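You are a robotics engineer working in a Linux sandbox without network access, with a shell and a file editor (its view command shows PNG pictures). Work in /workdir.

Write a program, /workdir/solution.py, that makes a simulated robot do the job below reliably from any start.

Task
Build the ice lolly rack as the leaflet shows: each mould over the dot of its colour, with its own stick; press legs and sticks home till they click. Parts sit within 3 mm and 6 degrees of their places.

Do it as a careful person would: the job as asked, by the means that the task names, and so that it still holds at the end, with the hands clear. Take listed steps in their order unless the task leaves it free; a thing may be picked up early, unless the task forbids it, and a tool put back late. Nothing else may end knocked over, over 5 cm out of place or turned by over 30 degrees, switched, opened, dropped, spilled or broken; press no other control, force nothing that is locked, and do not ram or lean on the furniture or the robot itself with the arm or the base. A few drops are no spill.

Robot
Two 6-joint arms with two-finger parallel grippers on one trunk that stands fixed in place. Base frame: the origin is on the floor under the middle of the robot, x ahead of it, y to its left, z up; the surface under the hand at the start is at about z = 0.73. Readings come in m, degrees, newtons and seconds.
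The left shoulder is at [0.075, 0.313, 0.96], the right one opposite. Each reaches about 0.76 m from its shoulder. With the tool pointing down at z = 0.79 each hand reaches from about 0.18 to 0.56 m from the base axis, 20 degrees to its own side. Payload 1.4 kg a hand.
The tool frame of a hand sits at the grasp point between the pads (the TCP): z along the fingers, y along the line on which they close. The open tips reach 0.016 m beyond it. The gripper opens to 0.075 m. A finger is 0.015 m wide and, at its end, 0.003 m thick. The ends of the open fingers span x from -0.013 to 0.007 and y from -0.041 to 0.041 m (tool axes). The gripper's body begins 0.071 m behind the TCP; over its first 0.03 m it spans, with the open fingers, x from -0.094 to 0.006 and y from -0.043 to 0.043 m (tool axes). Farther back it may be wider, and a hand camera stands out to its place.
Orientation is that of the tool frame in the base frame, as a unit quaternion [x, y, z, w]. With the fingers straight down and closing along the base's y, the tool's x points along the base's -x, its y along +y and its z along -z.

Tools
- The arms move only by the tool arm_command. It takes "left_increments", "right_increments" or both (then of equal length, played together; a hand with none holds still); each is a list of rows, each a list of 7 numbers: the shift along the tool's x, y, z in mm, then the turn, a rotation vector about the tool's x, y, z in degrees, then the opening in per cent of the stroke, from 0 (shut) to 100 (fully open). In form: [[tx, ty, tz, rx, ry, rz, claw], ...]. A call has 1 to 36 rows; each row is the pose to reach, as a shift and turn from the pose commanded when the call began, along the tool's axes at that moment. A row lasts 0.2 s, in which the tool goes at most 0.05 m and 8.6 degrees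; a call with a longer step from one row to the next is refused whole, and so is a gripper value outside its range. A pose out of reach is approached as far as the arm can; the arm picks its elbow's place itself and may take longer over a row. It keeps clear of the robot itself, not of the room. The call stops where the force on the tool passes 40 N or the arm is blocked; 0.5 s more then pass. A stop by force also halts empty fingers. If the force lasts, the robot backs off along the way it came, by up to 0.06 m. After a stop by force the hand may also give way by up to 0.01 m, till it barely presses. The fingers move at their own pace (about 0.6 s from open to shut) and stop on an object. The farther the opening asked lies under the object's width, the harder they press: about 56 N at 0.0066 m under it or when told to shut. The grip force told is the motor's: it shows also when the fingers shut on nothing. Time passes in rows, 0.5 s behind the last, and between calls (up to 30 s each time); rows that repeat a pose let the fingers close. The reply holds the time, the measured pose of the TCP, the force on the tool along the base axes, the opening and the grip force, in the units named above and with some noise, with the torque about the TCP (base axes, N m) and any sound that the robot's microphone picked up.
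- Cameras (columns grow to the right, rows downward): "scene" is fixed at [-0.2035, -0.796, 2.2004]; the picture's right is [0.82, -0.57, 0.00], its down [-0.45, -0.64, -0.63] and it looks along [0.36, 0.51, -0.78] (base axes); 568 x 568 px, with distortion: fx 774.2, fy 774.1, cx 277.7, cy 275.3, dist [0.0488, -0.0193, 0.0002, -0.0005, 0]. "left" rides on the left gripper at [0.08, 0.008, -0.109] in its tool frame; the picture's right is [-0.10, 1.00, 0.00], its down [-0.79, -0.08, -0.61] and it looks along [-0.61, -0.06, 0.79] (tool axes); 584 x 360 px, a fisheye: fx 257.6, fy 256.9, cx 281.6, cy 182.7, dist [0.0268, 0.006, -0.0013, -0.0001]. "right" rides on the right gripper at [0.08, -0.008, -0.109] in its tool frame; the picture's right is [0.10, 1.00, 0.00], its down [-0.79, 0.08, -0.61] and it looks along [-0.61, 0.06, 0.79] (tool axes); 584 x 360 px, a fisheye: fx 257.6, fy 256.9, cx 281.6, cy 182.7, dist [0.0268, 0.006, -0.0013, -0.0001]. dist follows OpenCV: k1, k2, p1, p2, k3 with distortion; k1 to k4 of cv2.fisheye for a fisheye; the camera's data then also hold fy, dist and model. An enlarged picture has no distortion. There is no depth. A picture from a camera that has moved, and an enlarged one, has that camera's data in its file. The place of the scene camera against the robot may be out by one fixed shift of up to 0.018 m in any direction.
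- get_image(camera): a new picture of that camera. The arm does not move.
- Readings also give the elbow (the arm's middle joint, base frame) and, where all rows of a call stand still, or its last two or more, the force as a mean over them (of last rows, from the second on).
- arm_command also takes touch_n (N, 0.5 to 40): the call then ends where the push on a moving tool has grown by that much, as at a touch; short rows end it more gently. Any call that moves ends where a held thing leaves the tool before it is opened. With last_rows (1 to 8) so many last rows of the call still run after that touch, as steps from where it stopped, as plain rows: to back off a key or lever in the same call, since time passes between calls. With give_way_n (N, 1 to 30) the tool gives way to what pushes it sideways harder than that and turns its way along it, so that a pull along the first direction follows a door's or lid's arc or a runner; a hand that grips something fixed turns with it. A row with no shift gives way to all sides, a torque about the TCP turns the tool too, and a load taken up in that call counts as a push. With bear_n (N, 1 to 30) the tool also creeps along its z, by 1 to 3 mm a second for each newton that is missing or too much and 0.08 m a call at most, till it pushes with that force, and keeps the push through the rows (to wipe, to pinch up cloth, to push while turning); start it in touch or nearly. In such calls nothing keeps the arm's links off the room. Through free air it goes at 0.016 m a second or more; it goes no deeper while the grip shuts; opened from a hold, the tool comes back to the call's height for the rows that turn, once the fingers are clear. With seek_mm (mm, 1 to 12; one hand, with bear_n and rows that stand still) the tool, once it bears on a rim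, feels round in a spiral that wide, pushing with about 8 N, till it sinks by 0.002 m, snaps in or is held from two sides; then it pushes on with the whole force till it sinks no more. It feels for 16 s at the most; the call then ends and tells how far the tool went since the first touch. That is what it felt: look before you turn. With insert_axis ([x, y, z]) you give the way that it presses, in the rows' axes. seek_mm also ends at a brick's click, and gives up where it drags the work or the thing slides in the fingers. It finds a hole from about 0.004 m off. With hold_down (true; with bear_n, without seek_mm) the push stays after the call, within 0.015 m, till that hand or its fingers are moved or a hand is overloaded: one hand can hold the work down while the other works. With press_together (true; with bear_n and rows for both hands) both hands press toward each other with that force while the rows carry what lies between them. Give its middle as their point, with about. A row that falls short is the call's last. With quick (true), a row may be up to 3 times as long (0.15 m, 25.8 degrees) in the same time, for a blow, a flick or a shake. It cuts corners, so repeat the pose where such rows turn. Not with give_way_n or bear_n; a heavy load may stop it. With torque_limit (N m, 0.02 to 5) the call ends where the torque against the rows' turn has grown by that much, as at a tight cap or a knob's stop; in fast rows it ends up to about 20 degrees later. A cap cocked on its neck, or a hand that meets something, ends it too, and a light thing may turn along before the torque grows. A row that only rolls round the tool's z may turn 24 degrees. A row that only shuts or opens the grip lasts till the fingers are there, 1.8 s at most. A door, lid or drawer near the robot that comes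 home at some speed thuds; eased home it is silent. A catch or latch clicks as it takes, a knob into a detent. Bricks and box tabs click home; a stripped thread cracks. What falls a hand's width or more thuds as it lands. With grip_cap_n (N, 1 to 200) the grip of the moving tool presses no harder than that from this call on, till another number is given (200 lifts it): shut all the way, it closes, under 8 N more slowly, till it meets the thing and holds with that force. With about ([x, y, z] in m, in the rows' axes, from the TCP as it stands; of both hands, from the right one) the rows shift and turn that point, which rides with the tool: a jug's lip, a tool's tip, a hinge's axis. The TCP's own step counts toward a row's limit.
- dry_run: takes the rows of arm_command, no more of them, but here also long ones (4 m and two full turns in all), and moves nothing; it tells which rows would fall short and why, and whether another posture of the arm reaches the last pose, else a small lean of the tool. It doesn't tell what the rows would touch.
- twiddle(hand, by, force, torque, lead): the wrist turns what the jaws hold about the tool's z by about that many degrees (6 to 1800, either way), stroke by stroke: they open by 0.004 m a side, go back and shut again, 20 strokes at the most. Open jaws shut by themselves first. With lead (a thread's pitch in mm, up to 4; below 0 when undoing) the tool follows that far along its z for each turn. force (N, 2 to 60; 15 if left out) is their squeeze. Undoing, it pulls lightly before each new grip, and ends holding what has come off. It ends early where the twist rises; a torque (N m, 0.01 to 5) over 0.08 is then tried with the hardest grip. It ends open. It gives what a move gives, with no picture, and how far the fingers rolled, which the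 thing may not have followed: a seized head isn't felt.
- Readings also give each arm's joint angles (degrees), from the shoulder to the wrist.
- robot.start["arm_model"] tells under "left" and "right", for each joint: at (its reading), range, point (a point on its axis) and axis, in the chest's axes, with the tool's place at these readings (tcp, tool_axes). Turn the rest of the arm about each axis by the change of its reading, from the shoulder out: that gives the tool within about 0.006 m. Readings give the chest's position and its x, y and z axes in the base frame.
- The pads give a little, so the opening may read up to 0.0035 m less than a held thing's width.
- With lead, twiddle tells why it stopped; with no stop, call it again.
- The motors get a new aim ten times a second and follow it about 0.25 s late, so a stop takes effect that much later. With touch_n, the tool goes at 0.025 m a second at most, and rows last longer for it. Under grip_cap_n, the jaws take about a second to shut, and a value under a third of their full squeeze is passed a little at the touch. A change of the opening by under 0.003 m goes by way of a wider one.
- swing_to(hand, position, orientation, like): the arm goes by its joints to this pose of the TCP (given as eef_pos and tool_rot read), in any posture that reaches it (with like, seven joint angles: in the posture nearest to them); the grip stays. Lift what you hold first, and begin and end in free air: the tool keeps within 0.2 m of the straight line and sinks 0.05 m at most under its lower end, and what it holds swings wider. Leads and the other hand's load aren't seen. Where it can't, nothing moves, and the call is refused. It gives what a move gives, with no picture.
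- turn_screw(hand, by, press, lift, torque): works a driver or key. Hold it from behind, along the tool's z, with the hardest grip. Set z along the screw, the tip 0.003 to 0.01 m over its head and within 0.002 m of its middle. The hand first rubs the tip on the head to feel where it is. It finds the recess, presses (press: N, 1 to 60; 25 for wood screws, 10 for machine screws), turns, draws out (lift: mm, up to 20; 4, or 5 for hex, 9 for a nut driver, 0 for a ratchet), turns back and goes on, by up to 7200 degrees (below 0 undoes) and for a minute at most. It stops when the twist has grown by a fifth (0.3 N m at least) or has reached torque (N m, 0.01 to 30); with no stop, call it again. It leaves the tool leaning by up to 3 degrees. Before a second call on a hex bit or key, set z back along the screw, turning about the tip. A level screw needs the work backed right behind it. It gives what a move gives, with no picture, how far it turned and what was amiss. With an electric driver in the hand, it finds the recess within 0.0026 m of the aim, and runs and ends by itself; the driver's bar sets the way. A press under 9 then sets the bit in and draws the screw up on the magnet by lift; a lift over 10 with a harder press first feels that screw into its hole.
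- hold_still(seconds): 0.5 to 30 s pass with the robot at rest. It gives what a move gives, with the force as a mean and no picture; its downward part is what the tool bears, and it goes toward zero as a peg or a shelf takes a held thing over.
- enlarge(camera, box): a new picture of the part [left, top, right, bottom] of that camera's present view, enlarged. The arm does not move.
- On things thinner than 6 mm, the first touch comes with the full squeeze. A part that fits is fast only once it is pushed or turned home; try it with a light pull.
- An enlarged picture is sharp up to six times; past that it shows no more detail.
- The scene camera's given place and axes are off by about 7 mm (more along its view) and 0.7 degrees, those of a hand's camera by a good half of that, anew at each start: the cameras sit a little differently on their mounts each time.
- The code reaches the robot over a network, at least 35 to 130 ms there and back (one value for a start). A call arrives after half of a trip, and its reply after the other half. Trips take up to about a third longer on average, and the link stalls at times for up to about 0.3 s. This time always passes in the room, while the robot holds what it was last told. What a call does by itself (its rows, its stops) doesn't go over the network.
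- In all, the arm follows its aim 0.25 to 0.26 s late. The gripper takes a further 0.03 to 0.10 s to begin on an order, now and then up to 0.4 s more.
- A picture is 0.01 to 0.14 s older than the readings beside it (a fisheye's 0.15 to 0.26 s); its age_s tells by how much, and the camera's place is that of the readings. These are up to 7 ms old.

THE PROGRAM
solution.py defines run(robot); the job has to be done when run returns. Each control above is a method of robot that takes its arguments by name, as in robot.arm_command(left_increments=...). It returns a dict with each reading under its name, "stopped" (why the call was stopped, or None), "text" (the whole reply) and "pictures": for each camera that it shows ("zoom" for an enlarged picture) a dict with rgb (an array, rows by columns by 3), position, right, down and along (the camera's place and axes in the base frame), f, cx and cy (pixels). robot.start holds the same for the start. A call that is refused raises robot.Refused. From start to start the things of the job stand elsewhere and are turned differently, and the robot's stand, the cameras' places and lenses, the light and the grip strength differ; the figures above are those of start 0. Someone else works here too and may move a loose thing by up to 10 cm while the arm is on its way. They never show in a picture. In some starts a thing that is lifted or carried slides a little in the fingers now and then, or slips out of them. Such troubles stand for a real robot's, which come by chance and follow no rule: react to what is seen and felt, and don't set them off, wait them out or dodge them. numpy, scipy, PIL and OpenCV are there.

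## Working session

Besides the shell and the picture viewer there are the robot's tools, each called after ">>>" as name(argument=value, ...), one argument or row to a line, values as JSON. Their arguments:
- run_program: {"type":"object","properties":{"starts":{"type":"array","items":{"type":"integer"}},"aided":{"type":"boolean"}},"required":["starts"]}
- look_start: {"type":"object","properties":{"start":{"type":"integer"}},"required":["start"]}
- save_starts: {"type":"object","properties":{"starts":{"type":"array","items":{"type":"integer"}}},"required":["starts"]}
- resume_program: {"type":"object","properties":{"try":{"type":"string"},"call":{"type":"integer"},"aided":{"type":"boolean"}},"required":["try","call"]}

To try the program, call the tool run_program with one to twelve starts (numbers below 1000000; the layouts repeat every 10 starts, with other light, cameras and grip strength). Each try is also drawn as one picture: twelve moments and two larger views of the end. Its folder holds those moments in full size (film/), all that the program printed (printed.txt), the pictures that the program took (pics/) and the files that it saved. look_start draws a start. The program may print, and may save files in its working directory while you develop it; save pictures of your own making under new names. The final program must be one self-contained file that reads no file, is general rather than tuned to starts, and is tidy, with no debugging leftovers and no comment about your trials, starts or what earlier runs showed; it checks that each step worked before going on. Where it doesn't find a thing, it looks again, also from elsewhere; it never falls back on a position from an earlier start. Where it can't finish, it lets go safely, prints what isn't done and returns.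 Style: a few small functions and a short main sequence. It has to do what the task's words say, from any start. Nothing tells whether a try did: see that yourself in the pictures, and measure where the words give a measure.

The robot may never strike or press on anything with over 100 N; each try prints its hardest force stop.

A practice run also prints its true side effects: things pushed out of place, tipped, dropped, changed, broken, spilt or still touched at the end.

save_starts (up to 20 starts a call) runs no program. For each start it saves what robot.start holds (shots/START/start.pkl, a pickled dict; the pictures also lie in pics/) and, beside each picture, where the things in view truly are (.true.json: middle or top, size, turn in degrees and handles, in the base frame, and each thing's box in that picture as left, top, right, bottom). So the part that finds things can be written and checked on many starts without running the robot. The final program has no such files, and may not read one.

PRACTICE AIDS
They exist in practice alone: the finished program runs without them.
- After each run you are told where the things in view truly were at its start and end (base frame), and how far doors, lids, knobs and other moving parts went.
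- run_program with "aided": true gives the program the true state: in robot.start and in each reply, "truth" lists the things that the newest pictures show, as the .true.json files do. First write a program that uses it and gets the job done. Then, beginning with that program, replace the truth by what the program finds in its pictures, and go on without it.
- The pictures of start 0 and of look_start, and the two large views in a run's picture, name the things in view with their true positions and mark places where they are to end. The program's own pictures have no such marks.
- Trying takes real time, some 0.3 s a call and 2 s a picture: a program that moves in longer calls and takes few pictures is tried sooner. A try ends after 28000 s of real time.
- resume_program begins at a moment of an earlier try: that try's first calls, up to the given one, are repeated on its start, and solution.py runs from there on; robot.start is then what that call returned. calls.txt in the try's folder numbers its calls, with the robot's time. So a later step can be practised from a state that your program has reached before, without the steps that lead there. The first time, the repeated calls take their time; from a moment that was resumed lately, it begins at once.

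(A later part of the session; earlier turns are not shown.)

```bash
cd /workdir; cat src/a_geom.py src/b_view.py src/c_shape.py src/d_model.py
```

```text
import contextlib
import copy
import functools
from itertools import chain, islice, product
from typing import NamedTuple

import cv2
import numpy as np
from scipy import ndimage
from scipy.linalg import block_diag
from scipy.optimize import least_squares, linear_sum_assignment
from scipy.spatial.distance import cdist
from scipy.spatial.transform import Rotation

# ---------------------------------------------------------------- poses

X, Y, Z = np.eye(3)
LEVEL = X + Y


def length(v):
    return np.linalg.norm(v, axis=-1)


def unit(v):
    return v / np.maximum(length(v), 1e-12)[..., None]


def pose(shift=(0, 0, 0), turn=(0, 0, 0)):
    """A 4x4 pose from a shift and a rotation (a matrix, or a rotation vector in degrees)."""
    T = np.eye(4)
    turn = np.asarray(turn, float)
    T[:3, :3] = turn if turn.ndim == 2 else cv2.Rodrigues(np.radians(turn))[0]
    T[:3, 3] = shift
    return T


def inv(T):
    return np.linalg.inv(T)


def carry(T, points):
    """The points moved by the pose T, or by each of a stack of poses."""
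    points = np.asarray(points, float)
    if T.ndim == 2:
        return points @ T[:3, :3].T + T[:3, 3]
    return points @ np.swapaxes(T[..., :3, :3], -1, -2) + T[..., None, :3, 3]


def turn_of(T):
    """The rotation vector of a pose, in degrees."""
    return Rotation.from_matrix(T[..., :3, :3]).as_rotvec(degrees=True)


def nudge(step):
    """The pose for a step of three shifts in mm and three turns in degrees."""
    return pose(np.asarray(step[:3]) / 1000, step[3:])


def step_of(T):
    return np.concatenate([T[..., :3, 3] * 1000, turn_of(T)], -1)


def shifted(T, by):
    """The pose T shifted along the room's axes."""
    move = np.zeros(np.shape(by)[:-1] + (4, 4))
    move[..., :3, 3] = by
    return T + move


def gap(A, B):
    """Distance and angle between two poses."""
    D = inv(A) @ B
    return length(D[..., :3, 3]), length(turn_of(D))


def line(A, B, step=0.01, degrees=3):
    """Poses along the straight way from A to B, without A."""
    far, angle = gap(A, B)
    count = int(max(far / step, angle / degrees)) + 1
    return np.array([A @ nudge(step_of(inv(A) @ B) * (k + 1) / count) for k in range(count)])


def spin(axis, degrees):
    """Poses that turn about the x, y or z axis (0, 1, 2)."""
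    a = np.radians(np.asarray(degrees, float))
    T = np.broadcast_to(np.eye(4), a.shape + (4, 4)).copy()
    i, j = (axis + 1) % 3, (axis + 2) % 3
    T[..., i, i] = T[..., j, j] = np.cos(a)
    T[..., j, i] = np.sin(a)
    T[..., i, j] = -np.sin(a)
    return T


# ---------------------------------------------------------------- the arms

SIDE = {"left": 1, "right": -1}
SHOULDER = {hand: np.array([0.06, 0.3 * side, 0.96]) for hand, side in SIDE.items()}
JOINT_MIN = np.array([-148, -88, 2, -88, -88, -118.0])
JOINT_MAX = np.array([148, 118, 160, 88, 88, 118.0])
UPPER_ARM, FOREARM, WRIST = 0.264, np.array([0.245, 0, 0.06]), 0.074
WRIST_TO_TCP, TCP_TO_CAMERA = np.array([0.044, 0, 0.1663]), np.array([0.088, 0, -0.121])
LINK_WEIGHTS = [(0, (0, 0, 0)), (1.4, (0, 0, 0.13)), (1.0, (0.12, 0, 0.05)), (0.45, (0.02, 0, -0.05)),
                (0.35, (0, 0, -0.02)), (0.8, (0.01, 0, 0.08))]
JOINT_AXES = (Z, Y, Y, Y, -X, Z)
JOINT_GIVE = np.degrees(1 / np.array([80, 80, 80, 10, 10, 10]))
POINTING_DOWN = np.diag([-1.0, 1, -1, 1])


def joints_of(hand, reply):
    """The six joint angles, with the same signs for both arms."""
    a, s = reply[hand + "_joint angles"], -SIDE[hand]
    return np.array([s * a[0], a[1], a[3], a[4], s * (a[5] - 90), s * a[6]])


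def link_frames(hand, q):
    """The frames of the six joints and of the tool."""
    q = np.asarray(q, float)
    f1 = pose(SHOULDER[hand]) @ spin(2, q[..., 0])
    f2 = f1 @ pose((0.02, 0, 0)) @ spin(1, q[..., 1])
    f3 = f2 @ pose((0, 0, UPPER_ARM)) @ spin(1, q[..., 2] - 90)
    f4 = f3 @ pose(FOREARM) @ spin(1, q[..., 3] - 90)
    f5 = f4 @ pose((0, 0, -WRIST)) @ spin(0, -q[..., 4])
    f6 = f5 @ POINTING_DOWN @ spin(2, q[..., 5])
    return f1, f2, f3, f4, f5, f6, f6 @ pose(WRIST_TO_TCP)


def forward(hand, q):
    return link_frames(hand, q)[-1]


def inverse(hand, T, offsets=np.zeros(6)):
    """The joint angles for tool poses, and the degrees they keep from their ends (under 0: no reach)."""
    w = T[..., :3, 3] - T[..., :3, :3] @ WRIST_TO_TCP - SHOULDER[hand]
    q1 = np.degrees(np.arctan2(w[..., 1], w[..., 0]))
    M = spin(2, -q1) @ T
    q5 = -np.degrees(np.arcsin(np.clip(M[..., 1, 2], -1, 1)))
    pitch = np.arctan2(-M[..., 0, 2], -M[..., 2, 2])
    N = POINTING_DOWN @ spin(0, q5) @ spin(1, -np.degrees(pitch)) @ M
    q6 = np.degrees(np.arctan2(N[..., 1, 0], N[..., 0, 0]))
    r = np.hypot(w[..., 0], w[..., 1]) - 0.02 + WRIST * np.sin(pitch)
    h = w[..., 2] + WRIST * np.cos(pitch)
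    fore = np.linalg.norm(FOREARM)
    c = (r * r + h * h - UPPER_ARM ** 2 - fore ** 2) / (2 * UPPER_ARM * fore)
    bend = np.arccos(np.clip(c, -1, 1))
    q2 = np.degrees(np.arctan2(r, h) - np.arctan2(fore * np.sin(bend), UPPER_ARM + fore * np.cos(bend)))
    q3 = np.degrees(bend + np.arctan2(FOREARM[2], FOREARM[0]))
    q4 = (np.degrees(pitch) - q2 - q3) % 360 - 180
    q = np.stack([q1, q2, q3, q4, q5, q6], -1)
    camera = (spin(1, -q2) @ pose((-0.02, 0, 0)) @ spin(2, -q1) @ shifted(T, -SHOULDER[hand]) @ (*TCP_TO_CAMERA, 1))[..., :3]
    from_upper_arm = length(camera - camera.clip((0, 0, -0.07), (0, 0, UPPER_ARM)))
    spare = np.min([np.minimum(q - offsets.clip(-1) - JOINT_MIN, JOINT_MAX - q + offsets.clip(None, 1)).min(-1),
                    np.degrees(bend) - offsets[2] - 8, (from_upper_arm - 0.07) / 0.003], 0)
    return q, np.where(c < 1, spare, -10 - 100 * (c - 1))


def tool_of(hand, reply):
    return pose(reply[hand + "_eef_pos"], Rotation.from_quat(reply[hand + "_tool_rot"]).as_matrix())


def push_torques(hand, q, point, force):
    """The joint torques with which a point in the tool's frame pushes with a force."""
    frames = link_frames(hand, q)
    at = frames[-1][..., :3, :3] @ point + frames[-1][..., :3, 3]
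    return np.stack([(np.cross(at - F[..., :3, 3], force) * (F[..., :3, :3] @ axis)).sum(-1)
                     for F, axis in zip(frames, JOINT_AXES)], -1)


def weight_torques(hand, q):
    """The torque of the arm's own weight on each joint."""
    frames, torques, mass, moment = link_frames(hand, q), [], 0, 0
    for F, axis, (kg, middle) in list(zip(frames, JOINT_AXES, LINK_WEIGHTS))[::-1]:
        mass, moment = mass + kg, moment + kg * (F[..., :3, :3] @ middle + F[..., :3, 3])
        torques.append((np.cross(moment - mass * F[..., :3, 3], -9.81 * Z) * (F[..., :3, :3] @ axis)).sum(-1))
    return np.stack(torques[::-1], -1)


# ---------------------------------------------------------------- pictures

OCTAGON = spin(2, np.arange(0, 360, 45))[:, :2, 0]


def camera_of(picture):
    u, _, vt = np.linalg.svd(np.array([picture[k] for k in ("right", "down", "along")]).T)
    return pose(picture["position"], u @ vt)


def sample(image, pixels):
    pixels = pixels.astype(np.float32)
    return cv2.remap(image, pixels[..., 0], pixels[..., 1], cv2.INTER_LINEAR, borderMode=cv2.BORDER_REPLICATE)


class View:
    """A picture with its lens, the pose of its camera, and the depth of the robot's own body in it."""

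    def __init__(self, picture, T, balls=(), white=230):
        self.rgb, self.T, self.white, self.maps = picture["rgb"], T, white, {}
        self.size = np.array(self.rgb.shape[1::-1])
        self.f = np.array([picture["f"], picture.get("fy", picture["f"])])
        self.centre = np.array([picture["cx"], picture["cy"]])
        self.dist = picture["dist"] if picture.get("model") == "fisheye" else None
        self.smooth = cv2.GaussianBlur(self.rgb.astype(np.float32), (0, 0), 0.8)
        self.depth = self.depth_of(balls)

    def depth_of(self, balls):
        depth, balls = np.full(self.size[::-1], 9, np.float32), carry_balls(inv(self.T), np.reshape(balls, (-1, 4)))
        for ball in balls[np.argsort(-length(balls[:, :3]))]:
            across = unit(np.cross(ball[:3], (1, 0.01, 0)))
            rim = ball[:3] + (1.3 * ball[3] + 0.002) * OCTAGON @ [across, np.cross(unit(ball[:3]), across)]
            if rim[:, 2].min() > 0.015:
                cv2.fillConvexPoly(depth, np.rint(self.lens(rim)).astype(np.int32), float(length(ball[:3]) - 0.015))
        return depth

    def lens(self, p):
        """Pixels of points given in the camera's frame."""
        if self.dist is None:
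            return p[..., :2] / np.maximum(p[..., 2:], 1e-4) * self.f + self.centre
        k, r = self.dist, np.maximum(np.hypot(p[..., 0], p[..., 1]), 1e-9)
        t = np.minimum(np.arctan2(r, p[..., 2]), 1.7)
        s = t * t
        return p[..., :2] * (t * (1 + s * (k[0] + s * (k[1] + s * (k[2] + s * k[3])))) / r)[..., None] * self.f + self.centre

    def pixels(self, points):
        return self.lens(carry(inv(self.T), points))

    def shows(self, points, pixels):
        """Which points lie in the picture and not behind the robot."""
        held = pixels.clip(4, self.size - 5)
        column, row = np.moveaxis(held.astype(int), -1, 0)
        return (held == pixels).all(-1) & (length(points - self.T[:3, 3]) < self.depth[row, column])

    def without(self, things, but=None):
        """This picture with the things blotted out, but for pixels with a certain look."""
        view, mask = copy.copy(self), np.zeros(self.depth.shape, np.uint8)
        for T, shape in things:
            for solid in shape.solids:
                corners = carry(inv(self.T) @ T, solid.corners)
                corners = corners[corners[:, 2] > 0.2 * length(corners)]
                if len(corners):
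                    cv2.fillConvexPoly(mask, cv2.convexHull(np.rint(self.lens(corners)).astype(np.int32)), 1)
        view.depth = np.where(mask & (self.likeness(but) < 0.4 if but else 1), 0, self.depth)
        return view

    def likeness(self, look):
        """How much each pixel looks like that colour or material, from 0 to 1."""
        if look not in self.maps:
            self.maps.clear()
            self.maps[look] = likeness(self.smooth / self.white, look).astype(np.float32)
        return self.maps[look]


def ramp(value, low, high):
    return ((value - low) / (high - low)).clip(0, 1)


def likeness(rgb, look):
    if look == "white":
        return rgb.min(2).clip(0, 1)
    hue, saturation, value = cv2.split(cv2.cvtColor(rgb, cv2.COLOR_RGB2HSV))
    if look == "grey":
        return ramp(saturation, 0.36, 0.08) * ramp(value, 1.4, 0.5) * ramp(value, 0.04, 0.1)
    dull, lowest, highest = COLOURS[look]
    hue = (hue - lowest[0] + 180) % 360 + lowest[0] - 180
    low, high = (np.interp(saturation, (0.3, 0.52, 0.7, 1), bound) for bound in (lowest, highest))
    return ramp(np.minimum(hue - low, high - hue), -2, 1) * ramp(saturation, 0.7 * dull, 1.2 * dull) * ramp(value, 0.03, 0.08)


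# The least saturation of each colour, and its lowest and highest hue at the saturations 0.3, 0.52, 0.7 and 1.
COLOURS = {"red": (0.3, (-14, -12, -10, -8), (8, 13, 12, 6)), "orange": (0.28, (14, 16, 15, 9), (24, 24, 32, 29)),
           "yellow": (0.36, (44, 37, 35, 33), (62, 60, 58, 55)), "green": (0.2, (62, 66, 80, 90), (150, 150, 150, 150)),
           "blue": (0.3, (216, 213, 212, 212), (250, 242, 242, 242)), "purple": (0.17, (256, 254, 254, 254), (345, 310, 300, 300))}


# ---------------------------------------------------------------- shapes (sizes in mm, frames in m)

BEVELS = unit(np.array([(x, y, z) for x in (-1, 0, 1) for y in (-1, 0, 1) for z in (-1, 0, 1) if x or y or z], float))


def ring(size, radius, z, at=(0, 0), like=None):
    """Points round a level rectangle with round corners, and their outward directions."""
    counts = [int(np.clip((s - 2 * radius) / (2.0 if s < 100 else 4.0), 2, 80)) for s in like or size]
    points, outward = [], []
    for k in range(4):
        out, along = np.rint(spin(2, 90 * k)[:3, :2].T)
        reach, half, n = size[k % 2] / 2, size[1 - k % 2] / 2 - radius, counts[1 - k % 2]
        for s in (np.arange(n) + 0.5) / n * 2 - 1:
            points.append(out * reach + along * half * s)
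            outward.append(out)
        for a in np.radians([0, 22.5, 45, 67.5, 90]):
            outward.append(out * np.cos(a) + along * np.sin(a))
            points.append(out * (reach - radius) + along * half + outward[-1] * radius)
    return (np.array(points) + (*at, z)) / 1000, np.array(outward)


class Block:
    """A convex solid between two level rectangles with round corners."""

    def __init__(self, z0, z1, size, top=None, radius=0.5, at=(0, 0)):
        self.low, self.out = ring(size, radius, z0, at)
        self.high = ring(top or size, radius, z1, at, like=size)[0]
        self.along = np.cross(Z, self.out)
        self.side = unit(np.cross(self.along, self.high - self.low))
        self.corners = np.vstack([self.low, self.high])
        self.normals = np.unique(np.vstack([self.side, BEVELS]).round(4), axis=0)
        self.offsets = (self.corners @ self.normals.T).max(0)
        self.box = np.array([(x, y, z) for x in (0, 1) for y in (0, 1) for z in (0, 1)]) \
            * np.ptp(self.corners, axis=0) + self.corners.min(0)

    def distance(self, points):
        return (points @ self.normals.T - self.offsets).max(-1)

    def crossed(self, eye, points, grow=0.0, beyond=1.0):
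        """Which of the lines from the eye to the points (or so many times as far) pass through the solid."""
        start = (self.offsets + grow - self.normals @ eye)[:, None]
        rate = self.normals @ (points - eye).T
        t = start / np.where(np.abs(rate) < 1e-12, 1e-12, rate)
        return np.where(rate < 0, t, 0).max(0) < np.minimum(np.where(rate >= 0, t, beyond).min(0), beyond)

    def edges(self, eye):
        """Points on the outline seen from the eye, with the outline's direction and its outward side."""
        facing = ((eye - self.low) * self.side).sum(1) > 0
        found = []
        for rim, up in ((self.high, Z), (self.low, -Z)):
            pick = facing != ((eye - rim[0]) @ up > 0)
            found.append((rim[pick], self.along[pick], self.side[pick] + up))
        count = int((self.high[0, 2] - self.low[0, 2]) / 0.002)
        share = (np.arange(count) + 0.5)[:, None] / max(1, count)
        for i in np.flatnonzero(facing != np.roll(facing, 1)):
            rise = self.high[i] - self.low[i]
            found.append((self.low[i] + share * rise, share * 0 + unit(rise), share * 0 + self.side[i] + self.side[i - 1]))
        return [np.vstack(column) for column in zip(*found)]

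    def skin(self):
        """Points on the solid's sides, with their outward directions."""
        count = int((self.high[0, 2] - self.low[0, 2]) / 0.007) + 2
        return np.linspace(self.low, self.high, count).reshape(-1, 3), np.tile(self.out, (count, 1))


def box(x, y, z):
    return Block(*z, (x[1] - x[0], y[1] - y[0]), at=(np.mean(x), np.mean(y)))


def thinned(points, spacing):
    """The indices of one point in each cell of a grid."""
    return np.unique(np.rint(points / spacing), axis=0, return_index=True)[1]


class Shape:
    """A thing made of solids. If it has rims, those of its top face are what is looked for in pictures from above."""

    def __init__(self, solids, rims=(), holes=()):
        self.solids = solids
        self.corners = np.vstack([s.corners for s in solids])
        self.middle = (self.corners.min(0) + self.corners.max(0)) / 2
        self.radius = length(self.corners - self.middle).max()
        points = self.skin(0.0001)[0]
        points = points[np.argsort(-length(points[:, :2]))]
        self.balls = np.insert(points[thinned(points, 0.007)], 3, 0, axis=1)
        self.rim = [np.vstack(column) for column in zip(*(list(rims) + [(p, -n) for p, n in holes]))]

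    def points(self, T, wider=0.0):
        """Points on the skin of the shape at the pose T, or so much farther out."""
        points = self.balls[:, :3]
        return carry(T, points + wider * unit(points - self.middle))

    def distance(self, points):
        return np.min([solid.distance(points) for solid in self.solids], 0)

    def skin(self, spacing):
        points, out = (np.vstack(column) for column in zip(*(solid.skin() for solid in self.solids)))
        keep = thinned(points, spacing)
        return points[keep], out[keep]

    def edges(self, eye):
        if self.rim and eye[2] > self.middle[2]:
            points, out = self.rim
            keep = eye[2] - points[:, 2] > 0.12 * length(eye - points)
            return points[keep], np.cross(Z, out[keep]), out[keep]
        found = []
        for solid in self.solids:
            points, along, out = solid.edges(eye)
            free = np.ones(len(points), bool)
            for other in self.solids:
                if other is not solid:
                    free &= ~other.crossed(eye, points, 0.0003, 9)
            found.append((points[free], along[free], out[free]))
        return [np.vstack(column) for column in zip(*found)]


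def solids_near(things, low, high):
    """The solids of the things, a list of (pose, shape), that reach into a box; each with its own box."""
    for T, shape in things:
        for solid in shape.solids:
            corners = carry(T, solid.box)
            if (corners.min(0) < high).all() and (corners.max(0) > low).all():
                yield inv(T), solid, corners.min(0), corners.max(0)


def clearance(balls, things, others=(), most=0.03):
    """How far each set of balls (x, y, z, radius) keeps from the things and from other balls, up to the most."""
    if balls.size > 200000:
        return np.concatenate([clearance(half, things, others, most) for half in np.array_split(balls, 2)])
    flat = balls.reshape(-1, 4)
    centre, reach = flat[:, :3], flat[:, 3:] + most
    lows, highs, free = (centre - reach).T.copy(), (centre + reach).T.copy(), np.full(len(flat), most)

    def within(low, high):
        return np.flatnonzero(((highs > low[:, None]) & (lows < high[:, None])).all(0))

    for back, solid, low, high in solids_near(things, lows.min(1), highs.max(1)):
        i = within(low, high)
        free[i] = np.minimum(free[i], solid.distance(carry(back, centre[i])) - flat[i, 3])
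    for k in range(0, len(others), 25):
        group = others[k:k + 25]
        i = within((group[:, :3] - group[:, 3:]).min(0), (group[:, :3] + group[:, 3:]).max(0))
        free[i] = np.minimum(free[i], (cdist(centre[i], group[:, :3]) - group[:, 3]).min(1) - flat[i, 3])
    return free.reshape(balls.shape[:-1]).min(-1)


def hidden(things, eye, points, grow=0.0015):
    """Which points lie behind one of the things."""
    behind = np.zeros(len(points), bool)
    span = np.vstack([points, eye])
    for back, solid, _, _ in solids_near(things, span.min(0), span.max(0)):
        behind |= solid.crossed(carry(back, eye), carry(back, points), grow)
    return behind


def shaded(balls, eye, points):
    """Which points lie behind one of the balls."""
    ways = points - eye
    share = ((balls[:, :3] - eye) @ ways.T / (ways ** 2).sum(1)).clip(0, 1)
    return (length(eye + share[..., None] * ways - balls[:, None, :3]) < balls[:, 3:] + 0.002).any(0)


# ---------------------------------------------------------------- the parts, the furniture and the robot's body

HOLE_Y = [100, 60, 20, -20, -60, -100]
DOT_X, SLOT_Y = -37.9, 137
BOARD_Z, TABLE_Z = -17, -28

# The room's frame lies in the middle of the rack base's top face, with x across it and the dots on the side of -x.
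BASE = Shape([Block(-17, 0, (91.7, 303.6), radius=12.5)],
             rims=[ring((91.7, 303.6), 12.5, 0)],
             holes=[ring((58.4, 242.3), 7.7, 0)] + [ring((37, 9.1), 1, 0, (0, y)) for y in (SLOT_Y, -SLOT_Y)]
             + [ring((9.6, 9.6), 4.8, 0.5, (DOT_X, y)) for y in HOLE_Y])
PLATE = Shape([Block(-6, 0, (56, 298), radius=8.5)],
              rims=[ring((56, 298), 8.5, 0)],
              holes=[ring((40.7, 25.1), 5, 0, (0, y)) for y in HOLE_Y]
              + [ring((21.3, 9.7), 1, 0, (0, y)) for y in (SLOT_Y, -SLOT_Y)])
PAN = Shape([Block(0, 23, (56, 240), radius=7)], rims=[ring((56, 240), 7, 23)])
LEG = Shape([Block(-12, 0, (36, 8), radius=1), Block(0, 70, (56, 8), radius=1), Block(70, 84, (20, 8), radius=1)])
MOULD = Shape([Block(-65, -63, (32, 16), (34, 18), radius=6), Block(-63, 0, (34, 18), (40, 23.6), radius=6.5),
               Block(0, 2.4, (48, 30), radius=7), Block(2.4, 15, (39.8, 23.9), radius=6)])
STICK = Shape([Block(-58, -5.8, (11.9, 2.6), radius=0.8), Block(-5.8, 0, (33, 17), radius=4),
               Block(0, 2.8, (46, 28), radius=7), Block(2.8, 36.3, (20, 9.6), radius=4),
               Block(36.3, 37.8, (20, 9.6), (18, 7.6), radius=3.5)])


def wooden_rack(x, side):
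    posts = [box(x, sorted(side * np.array(y)), (BOARD_Z, 48)) for y in ((164, 170), (421, 427))]
    rails = [box(edge, sorted((side * 164, side * 427)), (39, 48)) for edge in ((x[0], x[0] + 8), (x[1] - 8, x[1]))]
    return posts + rails


GROUND = [(pose(), Shape([box((-230, 900), (-790, 900), (-80, TABLE_Z)), box((-190, 152), (-432, 432), (-40, BOARD_Z))]))]
WOODWORK = [(pose(), Shape(wooden_rack((77, 123), -1) + wooden_rack((74, 126), 1)
                           + [Block(BOARD_Z, -3, (62, 9), at=(-80, y + side)) for y in (255, 335) for side in (9.5, -9.5)]
                           + [Block(BOARD_Z, -3, (12, 28), at=(x, y)) for y in (255, 335) for x in (-105, -55)]
                           + [Block(BOARD_Z, -5, (70, 10), at=(-125, y)) for y in (120, -120)]))]
BASKETS = Shape([Block(TABLE_Z, 31, (360, 226), (386, 250), 14, (12, 602)), box((-150, 190), (510, 700), (31, 50)),
                 box((380, 700), (-350, 350), (TABLE_Z, 70)), box((200, 380), (-210, 210), (TABLE_Z, 30))])
LEAFLET = (pose((0.16, 0, TABLE_Z / 1000), (0, 30, 0)), Shape([box((0, 15), (-212, 212), (0, 315))]))
PALE_THINGS = [(pose(), BASKETS), LEAFLET]
UNSEEN_PARTS = [(pose(), Shape([box((-200, 350), (-700, 600), (TABLE_Z, 85))]))]
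STAND = Shape([box((-200, 160), (-420, 420), (810, 870)), box((-60, 60), (-60, 60), (870, 1700))])


def row_of_balls(a, b, radius):
    count = int(length(np.subtract(a, b)) / (1.5 * radius) + 1.8)
    return np.c_[np.linspace(a, b, count), np.full(count, radius)] / 1000


def finger_balls():
    """The finger on the side of +y, with the grip shut."""
    rows = []
    for z in (14.4, 11.5, 8, 4, -1, -7, -14, -22, -31, -41, -52):
        r = np.interp(z, (-50, -10, 16), (12.5, 4.5, 1.5))
        back = np.interp(z, (-50, -38, -22, 16), (-97, -56, -37, -3))
        rows.append(row_of_balls((7 - r, r, z), (back + r, r, z), r))
    return np.vstack(rows)


FINGER = finger_balls()
PALM = np.vstack([row_of_balls((-3, y, -75), (-89, y, -75), 14) for y in (-33, -11, 11, 33)]
                 + [row_of_balls((-44, 0, -100), (-44, 0, -190), 32), row_of_balls((-84, 0, -97), (-84, 0, -97), 20)])
CAMERA = {hand: np.vstack([row_of_balls((-10, 0, -124), (70, 7 * side, -124), 8), [(*TCP_TO_CAMERA + 0.009 * side * Y, 0.018)]])
          for hand, side in SIDE.items()}
LINK_BALLS = {1: row_of_balls((0, 0, 110), (0, 0, 264), 50), 2: row_of_balls((0, 0, 55), (245, 0, 60), 48),
              4: row_of_balls((-10, 0, 0), (80, 0, 0), 37)}


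def carry_balls(T, balls):
    centres = carry(T, balls[..., :3])
    return np.concatenate([centres, np.broadcast_to(balls[..., 3:], centres.shape[:-1] + (1,))], -1)


def finger_pair(opening):
    """The balls of both fingers for an opening, or for each of several."""
    finger = FINGER + np.asarray(opening)[..., None, None] * (0, 0.5, 0, 0)
    return np.concatenate([finger, finger * (1, -1, 1, 1)], -2)
```

```bash
cd /workdir; cat src/e_fit.py src/f_arm.py
```

```text
# ---------------------------------------------------------------- fitting shapes to pictures

def outline(view, shape, T, things=()):
    """The shape's edge points in this picture (in the room, in pixels, their normals) and how many more are covered."""
    eye = view.T[:3, 3]
    points, along, out = shape.edges(carry(inv(T), eye))
    points = carry(T, points)
    keep = view.shows(points, view.pixels(points))
    covered = hidden(things, eye, points[keep])
    keep[keep] = ~covered
    points, along, out = points[keep], along[keep] @ T[:3, :3].T, out[keep] @ T[:3, :3].T
    pixels = view.pixels(points)
    normal = unit(view.pixels(points + 1e-4 * along) - pixels)[:, ::-1] * (1, -1)
    normal *= np.sign(((view.pixels(points + 1e-4 * out) - pixels) * normal).sum(1, keepdims=True))
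    return points, pixels, normal, covered.sum()


def nearest_edges(view, look, pixels, normal, reach):
    """How far along each normal the picture has an edge with that look on its inner side, and if it has one."""
    steps = np.arange(-reach - 2, reach + 3)
    line = pixels[:, None] + steps[:, None] * normal[:, None]
    rgb, like = sample(view.smooth, line), sample(view.likeness(look), line)
    slope = np.linalg.norm(rgb[:, 3:-1] - rgb[:, 1:-3], axis=2)
    drop = (like[:, :-4] - like[:, 4:]).clip(0)
    if look == "grey":
        drop += 0.3 * like[:, :-4] * ramp(slope, 5, 20)
    score = np.sqrt(slope) * drop * np.exp(-0.7 * (steps[2:-2] / reach) ** 2)
    peak = (slope[:, 1:-1] >= slope[:, :-2]) & (slope[:, 1:-1] > slope[:, 2:])
    k, i = np.argmax(score[:, 1:-1] * peak, 1) + 1, np.arange(len(pixels))
    before, top, after = slope[i, k - 1], slope[i, k], slope[i, k + 1]
    offset = k - reach + 0.5 * (after - before) / np.maximum(2 * top - before - after, 1e-3)
    return offset, peak[i, k - 1] & (top > 5) & (drop[i, k] > 0.08)


class Match(NamedTuple):
    """A pose, the share of the outline that pictures show there, its covariance in mm and degrees, and the pictures' shifts."""
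    pose: np.ndarray
    score: float
    doubt: np.ndarray = np.eye(6) * 1e4
    shifts: np.ndarray = ()

    def blur(self, points):
        """How unsure the worst of some points in the room is."""
        moves = (carry(self.pose @ SMALL_STEPS @ inv(self.pose), points) - points) / 0.01
        return np.sqrt(np.einsum("ipk,ij,jpk->p", moves, self.doubt, moves).max())


SMALL_STEPS = np.array([nudge(step) for step in 0.01 * np.eye(6)])
CAMERA_DOUBT, OUTLINE_DOUBT = 0.0006, 0.0007


def fit(shape, look, T, views, spread, reach=0.006, things=()):
    """Move the pose T till the shape's outline lies on the edges in the pictures, each of which may shift a little.

    spread is how far it may be off: mm and degrees along and about its own axes, or a covariance.
    """
    scales = np.array([view.f[0] / length(carry(T, shape.middle) - view.T[:3, 3]) for view in views])
    prior = block_diag(inv(np.diag(np.square(spread, dtype=float)) if np.ndim(spread) == 1 else spread),
                       np.diag(np.repeat(CAMERA_DOUBT * scales, 2) ** -2))
    start, shifts = T, np.zeros((len(views), 2))
    for width in (reach, reach, reach / 2, reach / 2, reach / 4, reach / 4, 0, 0):
        rows, seen, met = [], 0, 0
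        for view, scale, shift, which in zip(views, scales, shifts, np.eye(len(views))):
            points, pixels, normal, covered = outline(view, shape, T, things)
            seen += len(points) + (0.02 if shape.rim else 0.2) * covered
            if len(points) < 10:
                continue
            span = int(np.clip(max(width, 2 * OUTLINE_DOUBT) * scale, 3, 60))
            offset, found = nearest_edges(view, look, pixels + shift, normal, span)
            slope = ((view.pixels(carry(T @ SMALL_STEPS @ inv(T), points)) - pixels) * normal).sum(2).T / 0.01
            noise = np.full(len(offset), max(span / 4, 0.6))
            rows.append(np.c_[slope, np.kron(which, normal), offset, noise][found])
            met += (found & (np.abs(offset) < max(1.0, OUTLINE_DOUBT * scale))).sum()
        if sum(map(len, rows)) < 10:
            return Match(start, 0.0)
        J, miss, noise = np.split(np.vstack(rows), [-2, -1], axis=1)
        drift, step = np.r_[step_of(inv(start) @ T), shifts.ravel()], np.zeros(len(prior))
        for _ in range(5):
            weight = 0.15 / (noise ** 2 + (miss - J @ step[:, None]) ** 2)
            doubt = inv(J.T @ (J * weight) + prior)
            step = doubt @ ((J * weight * miss).sum(0) - prior @ drift)
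        T, shifts = T @ nudge(step[:6]), shifts + step[6:].reshape(-1, 2)
    return Match(T, met / seen, doubt[:6, :6], shifts)


def evidence(look, views, grid):
    """How much each point of a grid has that look, on average over the pictures that show it."""
    flat = grid.reshape(grid.shape[0], -1, 3)
    total, count = 0, 0.2
    for view in views:
        pixels = view.pixels(flat)
        shown = view.shows(flat, pixels)
        total, count = total + shown * sample(view.likeness(look), pixels), count + shown
    return (total / count).reshape(grid.shape[:3])


def lattice(low, high, cell):
    return np.stack(np.meshgrid(*(np.arange(a, b + cell / 2, cell) for a, b in zip(low, high)), indexing="ij"), -1)


def hot_spots(look, views, low, high, count):
    """The places in a box round which most has that look."""
    grid = lattice(low, high, 0.008)
    volume = evidence(look, views, grid) ** 3
    heat = ndimage.gaussian_filter(volume, 1) - ndimage.gaussian_filter(volume, (4, 4, 1))
    peaks = (heat == ndimage.maximum_filter(heat, 9)) & (heat > 0.003)
    if len(grid) > 20:
        peaks[[0, -1]] = False
    return grid[peaks][np.argsort(-heat[peaks])[:count]]


def guesses(shape, look, views, turns, low, high, count, things=(), cell=0.005):
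    """The poses, with the shape's middle in a box and one of the turns, that suit the pictures best."""
    if shape.rim:
        points, out = (column[thinned(shape.rim[0], 0.014)] for column in shape.rim)
    else:
        points, out = shape.skin(shape.radius / 5)
    halo = points + 0.006 * out
    probes = np.vstack([points - 0.003 * out, halo if shape.rim else halo[shape.distance(halo) > 0.004]])
    weights = np.where(np.arange(len(probes)) < len(points), 1 / len(points), -0.7 / (len(probes) - len(points)))
    turns = turns @ pose(-shape.middle)
    offsets = np.rint(carry(turns, probes) / cell).astype(int)
    before, after = offsets.min((0, 1)).clip(None, 0), offsets.max((0, 1)).clip(0)
    spots = lattice((0, 0, 0), np.rint(np.subtract(high, low) / cell), 1).reshape(-1, 3).astype(int)
    volume = evidence(look, views, lattice(before, spots[-1] + after, 1) * cell + low).astype(np.float32)
    stride = np.array(volume.strides) // volume.itemsize
    volume, index = volume.ravel(), (spots - before) @ stride
    keep = np.argsort(-ndimage.uniform_filter(volume[index].reshape(spots[-1] + 1), 3).ravel())
    keep = keep if shape.rim else keep[:int(4e7 / offsets[..., 0].size)]
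    spots, index = spots[keep], index[keep]
    scores = np.array([weights.astype(np.float32) @ volume[index + steps[:, None]] for steps in offsets @ stride])
    best = np.unravel_index(np.argsort(-scores.ravel())[:4000], scores.shape)
    poses, found = shifted(turns[best[0]], spots[best[1]] * cell + low), []
    if things:
        hover = clearance(carry_balls(poses, shape.balls), things, most=0.01)
        poses = poses[(hover > -0.0085) & (hover < 0.008)]
    while len(poses) and len(found) < count:
        found.append(poses[0])
        marks = carry(poses, shape.solids[0].box)
        apart = [length(marks[:, order] - marks[0]).max(1) for order in (range(8), (6, 7, 4, 5, 2, 3, 0, 1))]
        poses = poses[np.minimum(*apart) > 0.018]
    return found


def best_fit(shape, look, starts, views, spread, things=(), reaches=(0.008,), enough=0.9):
    """The best of the fits from several first guesses."""
    best = Match(None, -1.0)
    for T in starts:
        for reach in reaches:
            best = better(best, fit(shape, look, T, views, spread, reach, things))
            if best.score > enough:
                return best
    return best


def better(first, second):
    return second if second.score > first.score else first


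# ---------------------------------------------------------------- one arm, placed in the room by its own camera

class Trouble(Exception):
    """A step that did not work."""


class NoWay(Trouble):
    """A move that can't be planned."""


class Snag(Trouble):
    """A move that something was in the way of."""


STROKE, PLAY, MOST_LAG = 0.075, 0.1, 0.09
# An arm's errors: six joint offsets, six joints' give under weight, the shoulder's pose and the camera's pose.
USUAL_ERRORS = np.r_[[0] * 6, 0, 0.045, 0.025, 0.35, 0.7, 0.7, 0, 0, 0, 0, -1, 0, [0] * 6]
ERROR_SPREAD = np.r_[1, 1, 1, 3, 3, 3, 0.01, 0.01, 0.01, 0.08, 0.12, 0.3, 30, 30, 10, 0.7, 0.7, 5, [4] * 3, [0.4] * 3]


class Arm:
    def __init__(self, room, hand):
        self.room, self.hand = room, hand
        self.errors, self.sightings, self.white = USUAL_ERRORS, [], np.full(3, 230, np.float32)
        self.opening, self.load, self.in_hand = STROKE, None, None
        start = room.robot.start
        self.aim, self.swivel = tool_of(hand, start), joints_of(hand, start)[0]
        self.mount = inv(self.aim) @ camera_of(start["pictures"][hand])
        self.fisheye = View(start["pictures"][hand], pose())

    # ---- where the arm is

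    @property
    def read(self):
        """The joint angles as the motors tell them."""
        reply = self.room.reply
        return (joints_of(self.hand, reply) + inverse(self.hand, tool_of(self.hand, reply))[0]) / 2

    @property
    def geared(self):
        """The angles read, but for the first joint, which trails its motor by the play of its gear."""
        return np.r_[self.swivel, self.read[1:]]

    def slack(self, q, errors):
        """What the joints' errors, their give and their play add to the angles."""
        torques = weight_torques(self.hand, q)
        return errors[:6] + errors[6:12] * torques + PLAY * np.tanh(torques / 0.05) * (0, 0, 0, 1, 1, 0)

    def footing(self, errors):
        """The robot's frame in the room, as this arm's shoulder has it."""
        shoulder = pose(SHOULDER[self.hand])
        return self.room.robot_pose @ shoulder @ nudge(errors[12:18]) @ inv(shoulder)

    def camera_at(self, read, errors):
        return self.footing(errors) @ forward(self.hand, read + self.slack(read, errors)) @ self.mount @ nudge(errors[18:])

    @property
    def q(self):
        """The true joint angles, with what the gears give under the arm's weight and its push."""
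        read = self.read
        return self.geared + self.slack(read, self.errors) - self.errors[6:12] * (inverse(self.hand, self.aim)[0] - read) / JOINT_GIVE

    @property
    def tool(self):
        return self.tool_at(self.q)

    @property
    def width(self):
        return self.room.reply[self.hand + "_opening"]

    def tool_at(self, q):
        return self.footing(self.errors) @ forward(self.hand, q)

    def solve(self, T):
        """The joint angles for tool poses in the room, and how many degrees they have to spare."""
        return inverse(self.hand, inv(self.footing(self.errors)) @ T, self.errors[:6])

    def calibrate(self):
        """Fit the arm's errors to all the camera poses from which it has seen the base."""
        read, seen, weight = (np.array(column) for column in zip(*self.sightings))

        def misses(x):
            off = step_of(self.camera_at(read, USUAL_ERRORS + x * ERROR_SPREAD) @ inv(seen))
            return np.r_[(weight @ off[..., None]).ravel(), x]

        x = least_squares(misses, (self.errors - USUAL_ERRORS) / ERROR_SPREAD, loss="soft_l1", f_scale=3).x
        self.errors = USUAL_ERRORS + x * ERROR_SPREAD

    def balls(self, q=None, opening=None):
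        """The arm's body as balls, for one posture or several."""
        q = self.q if q is None else q
        frames = self.footing(self.errors) @ np.array(link_frames(self.hand, q))
        fingers = finger_pair(self.width if opening is None else opening)
        return np.concatenate([carry_balls(frames[-1], fingers), carry_balls(frames[-1], np.vstack([PALM, CAMERA[self.hand]]))]
                              + [carry_balls(frames[k], balls) for k, balls in LINK_BALLS.items()], -2)

    @property
    def other(self):
        return next(arm for arm in self.room.arms if arm is not self)

    @property
    def stand(self):
        return [(self.footing(self.errors), STAND)]

    def room_for(self, q, most=0.03):
        """How far the arm and what it holds keep from everything else in these postures."""
        balls = self.balls(q, max(self.opening, self.width))
        if self.load:
            balls = np.concatenate([balls, carry_balls(self.tool_at(q) @ self.in_hand, self.load.shape.balls)], -2)
        return clearance(balls, self.room.things(self.load) + self.stand, self.other.balls(), most)

    # ---- moves

    def command(self, aims):
        """Send the motors through poses of the tool that lie a row apart."""
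        claw = 100 * np.clip(self.opening / STROKE, 0, 1)
        for k in range(0, len(aims), 18):
            rows = [[round(float(value), 3) for value in (*row, claw)] for row in step_of(inv(self.aim) @ aims[k:k + 18])]
            reply = self.room.call("arm_command", **{self.hand + "_increments": rows})
            self.aim = self.aim @ nudge(rows[-1][:6])
            way, end = inverse(self.hand, aims[k:k + 18])[0][:, 0], self.read[0]
            for angle in (*way[np.abs(way - end) > 0.5], end):
                self.swivel = np.clip(self.swivel, angle - PLAY, angle + PLAY)
            if reply["stopped"] or "out of reach" in reply["text"]:
                note("STOPPED", self.hand, reply["stopped"], self.width)
                self.take_aim()
                if self.load and self.opening == 0 and (self.width < 0.001 or "left the tool" in reply["text"]):
                    self.lose()
                if reply["stopped"]:
                    raise Snag(f"the {self.hand} arm was stopped: {reply['stopped']}")
                raise NoWay(f"the {self.hand} arm falls short")

    def take_aim(self):
        """Count the next moves from where the arm is, so that it keeps the lag that it has."""
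        self.aim = tool_of(self.hand, self.room.reply)

    def lose(self):
        """Note that the load has fallen, and look for it under the hand next."""
        part, self.load = self.load, None
        T = self.tool @ self.in_hand
        part.pose, part.score = shifted(T, -carry(T, part.shape.middle) * Z), 0.0
        raise Trouble(f"the {part.name} has left the hand")

    def follow(self, postures):
        """Go through postures that lie a row apart."""
        aims = forward(self.hand, postures - self.slack(postures - self.slack(postures, self.errors), self.errors))
        self.command(np.vstack([line(a, b, 0.045, 8.4) for a, b in zip([self.aim, *aims], [*aims, aims[-1]])]))

    def trace(self, poses, step=0.01):
        """Move the tool straight from pose to pose."""
        corners = [self.tool, *poses]
        self.follow(self.solve(np.vstack([line(a, b, step) for a, b in zip(corners, corners[1:])]))[0])

    def settle(self, T, within):
        """Make up for the joints' friction, so that the tool gets to a pose. Tells if nothing is in its way."""
        lag = pose()
        for tries_left in range(4, -1, -1):
            miss, aim, force = gap(self.tool, T)[0], self.aim, length(self.room.reply[self.hand + "_force"])
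            self.take_aim()
            lag = inv(self.aim) @ aim @ lag
            if miss < within or miss < 0.003 and not tries_left:
                break
            if not tries_left or length(lag[:3, 3]) > (0.008 if force > 9 else 0.021):
                note("held up", miss, force, length(lag[:3, 3]), tries_left)
                self.aim = self.aim @ lag
                self.trace([self.tool])
                return miss < 0.004
            self.trace([T])
        return True

    def thread(self, poses, step=0.036):
        """Move the tool from pose to pose, the more exactly the less room it has. Tells if nothing was in its way."""
        for T in np.vstack([line(a, b, step, 90) for a, b in zip([self.tool, *poses], poses)]):
            self.trace([T], 0.008)
            if not self.settle(T, max(0.5 * self.room_for(self.solve(T[None])[0])[0], 0.0012)):
                return False
        return True

    def push(self, T, point, force, rows):
        """Aim so far beyond the pose T that, held up there, a point of the tool's frame pushes with a force."""
        q, aim = self.solve(T)[0], inverse(self.hand, self.aim)[0]
        beyond = (JOINT_GIVE + self.errors[6:12]) * push_torques(self.hand, q, point, force @ self.footing(self.errors)[:3, :3])
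        beyond /= max(gap(self.tool_at(q + beyond), T)[0] / MOST_LAG, 1)
        self.follow(np.linspace(aim + self.slack(aim, self.errors), q + beyond, rows + 1)[1:])

    def set_opening(self, opening):
        self.opening = min(opening, STROKE)
        with contextlib.suppress(NoWay):
            self.command(np.array([self.aim] * 3))

    def sweep(self, a, b):
        """Postures, a row apart, along the straight way of the joints."""
        way = np.linspace(a, b, int(np.abs(b - a).max()) + 2)
        far, angle = gap(*(forward(self.hand, part) for part in (way[:-1], way[1:])))
        rows = np.r_[0, np.cumsum(np.maximum(far / 0.028, angle / 7).clip(0.1))]
        share = np.interp(np.linspace(0, rows[-1], int(rows[-1]) + 2), rows, np.linspace(0, 1, len(way)))
        return a + share[1:, None] * (b - a)

    def route(self, goal, margin):
        """Postures that lead to the goal without touching anything, by two turning points at the most."""
        start = self.q
        ends = np.array([start, goal])
        end_room, end_place = self.room_for(ends, margin), self.tool_at(ends)[:, :3, 3]
        end_spare = self.solve(self.tool_at(ends))[1].min()

        def clear(a, b):
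            way = np.linspace(a, b, 2 * len(self.sweep(a, b)) + 1)
            poses = self.tool_at(way)
            least = np.minimum((end_room - 0.003 + 0.15 * cdist(poses[:, :3, 3], end_place)).min(1), margin)
            return all(self.solve(poses)[1] > min(end_spare - 0.5, 2)) and all(self.room_for(way, margin) >= least)

        if clear(start, goal):
            return [goal]
        random = self.room.random
        points = np.linspace(start, goal, 600) + random.normal(size=(600, 6)) * random.uniform(5, 45, (600, 1))
        points = points[self.solve(self.tool_at(points))[1] > 5]
        points = points[(self.room_for(points, margin) >= margin) & (points > JOINT_MIN + 8).all(1)
                        & (points < JOINT_MAX - 8).all(1) & (points[:, 2] > 30)]
        firsts, lasts = [], []
        for point in points[np.argsort(cdist(points, ends).sum(1))][:120]:
            first, last = clear(start, point), clear(point, goal)
            if first and last:
                return [point, goal]
            firsts, lasts = firsts + [point] * first, lasts + [point] * last
        for first, last in sorted(((a, b) for a in firsts for b in lasts), key=lambda ab: length(ab[0] - ab[1]))[:80]:
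            if clear(first, last):
                return [first, last, goal]
        raise NoWay(f"the {self.hand} arm finds no free way")

    def travel(self, goal, margin=0.02):
        """Go through free air to a posture, and back again over a stretch on which something holds the arm."""
        corners = [self.q] + self.route(goal, margin)
        way = np.vstack([corners[0]] + [self.sweep(a, b) for a, b in zip(corners, corners[1:])])
        for k in range(0, len(way) - 1, 17):
            stretch = way[k:k + 18]
            self.follow(stretch[1:])
            if gap(self.tool, self.tool_at(stretch[-1]))[0] > 0.018:
                self.follow(stretch[::-1])
                self.take_aim()
                raise Snag(f"something holds the {self.hand} arm back")
        self.take_aim()

    def park(self):
        goal = np.array([55 * SIDE[self.hand], -20, 100, 80, 0, 0.0])
        if np.abs(self.q - goal).max() > 10:
            self.travel(goal)

    # ---- looking

    def look(self, points=None):
        """A picture by the hand's camera: all of it, or enlarged round some points."""
        self.room.call("hold_still", seconds=0.5)
        if points is None:
            picture = self.room.call("get_image", camera=self.hand)["pictures"][self.hand]
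        else:
            pixels, size = self.fisheye.lens(carry(inv(self.camera_at(self.geared, self.errors)), points)), self.fisheye.size
            low, high = pixels.min(0).clip(0, size - 60), pixels.max(0)
            frame = [int(value) for value in (*low, *high.clip(low + 60, size))]
            picture = self.room.call("enlarge", camera=self.hand, box=frame)["pictures"]["zoom"]
        return self.view_of(picture)

    def sees(self, points):
        """Whether most of the points lie in the camera's field."""
        pixels = self.fisheye.lens(carry(inv(self.camera_at(self.geared, self.errors)), points))
        return ((pixels > 0) & (pixels < self.fisheye.size)).all(1).mean() > 0.6

    def view_of(self, picture):
        return View(picture, self.camera_at(self.geared, self.errors), np.vstack([self.balls(), self.other.balls()]), self.white)

    def lookouts(self, middle, distances, margin, steepness, stray=0.0):
        """Free postures with the camera aimed at a point past the fingers, and the camera's places.

        stray is how far to the sides of the picture the point may be.
        """
        random, turns = self.room.random, np.tile(ANY_TURNS, (3, 1, 1))
        sight = unit(CLEAR_SIGHT + stray * random.uniform(-1, 1, (len(turns), 3)) * (0.3, 1, 0))
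        sight = (turns[:, :3, :3] @ sight[..., None])[..., 0]
        turns, sight = (column[sight[:, 2] < -steepness] for column in (turns, sight))
        eyes = middle - sight * random.uniform(*distances, (len(turns), 1))
        q, spare = self.solve(shifted(turns, eyes - turns[:, :3, :3] @ self.mount[:3, 3]))
        keep = random.permutation(np.flatnonzero(spare > 6))[:600]
        keep = keep[self.room_for(q[keep], margin) >= margin] if len(keep) else keep
        return q[keep], eyes[keep]


ANY_TURNS = np.array([pose(turn=R) for R in Rotation.random(9000, 1).as_matrix()])
CLEAR_SIGHT = unit(np.array([-0.28, 0, 1]))
```

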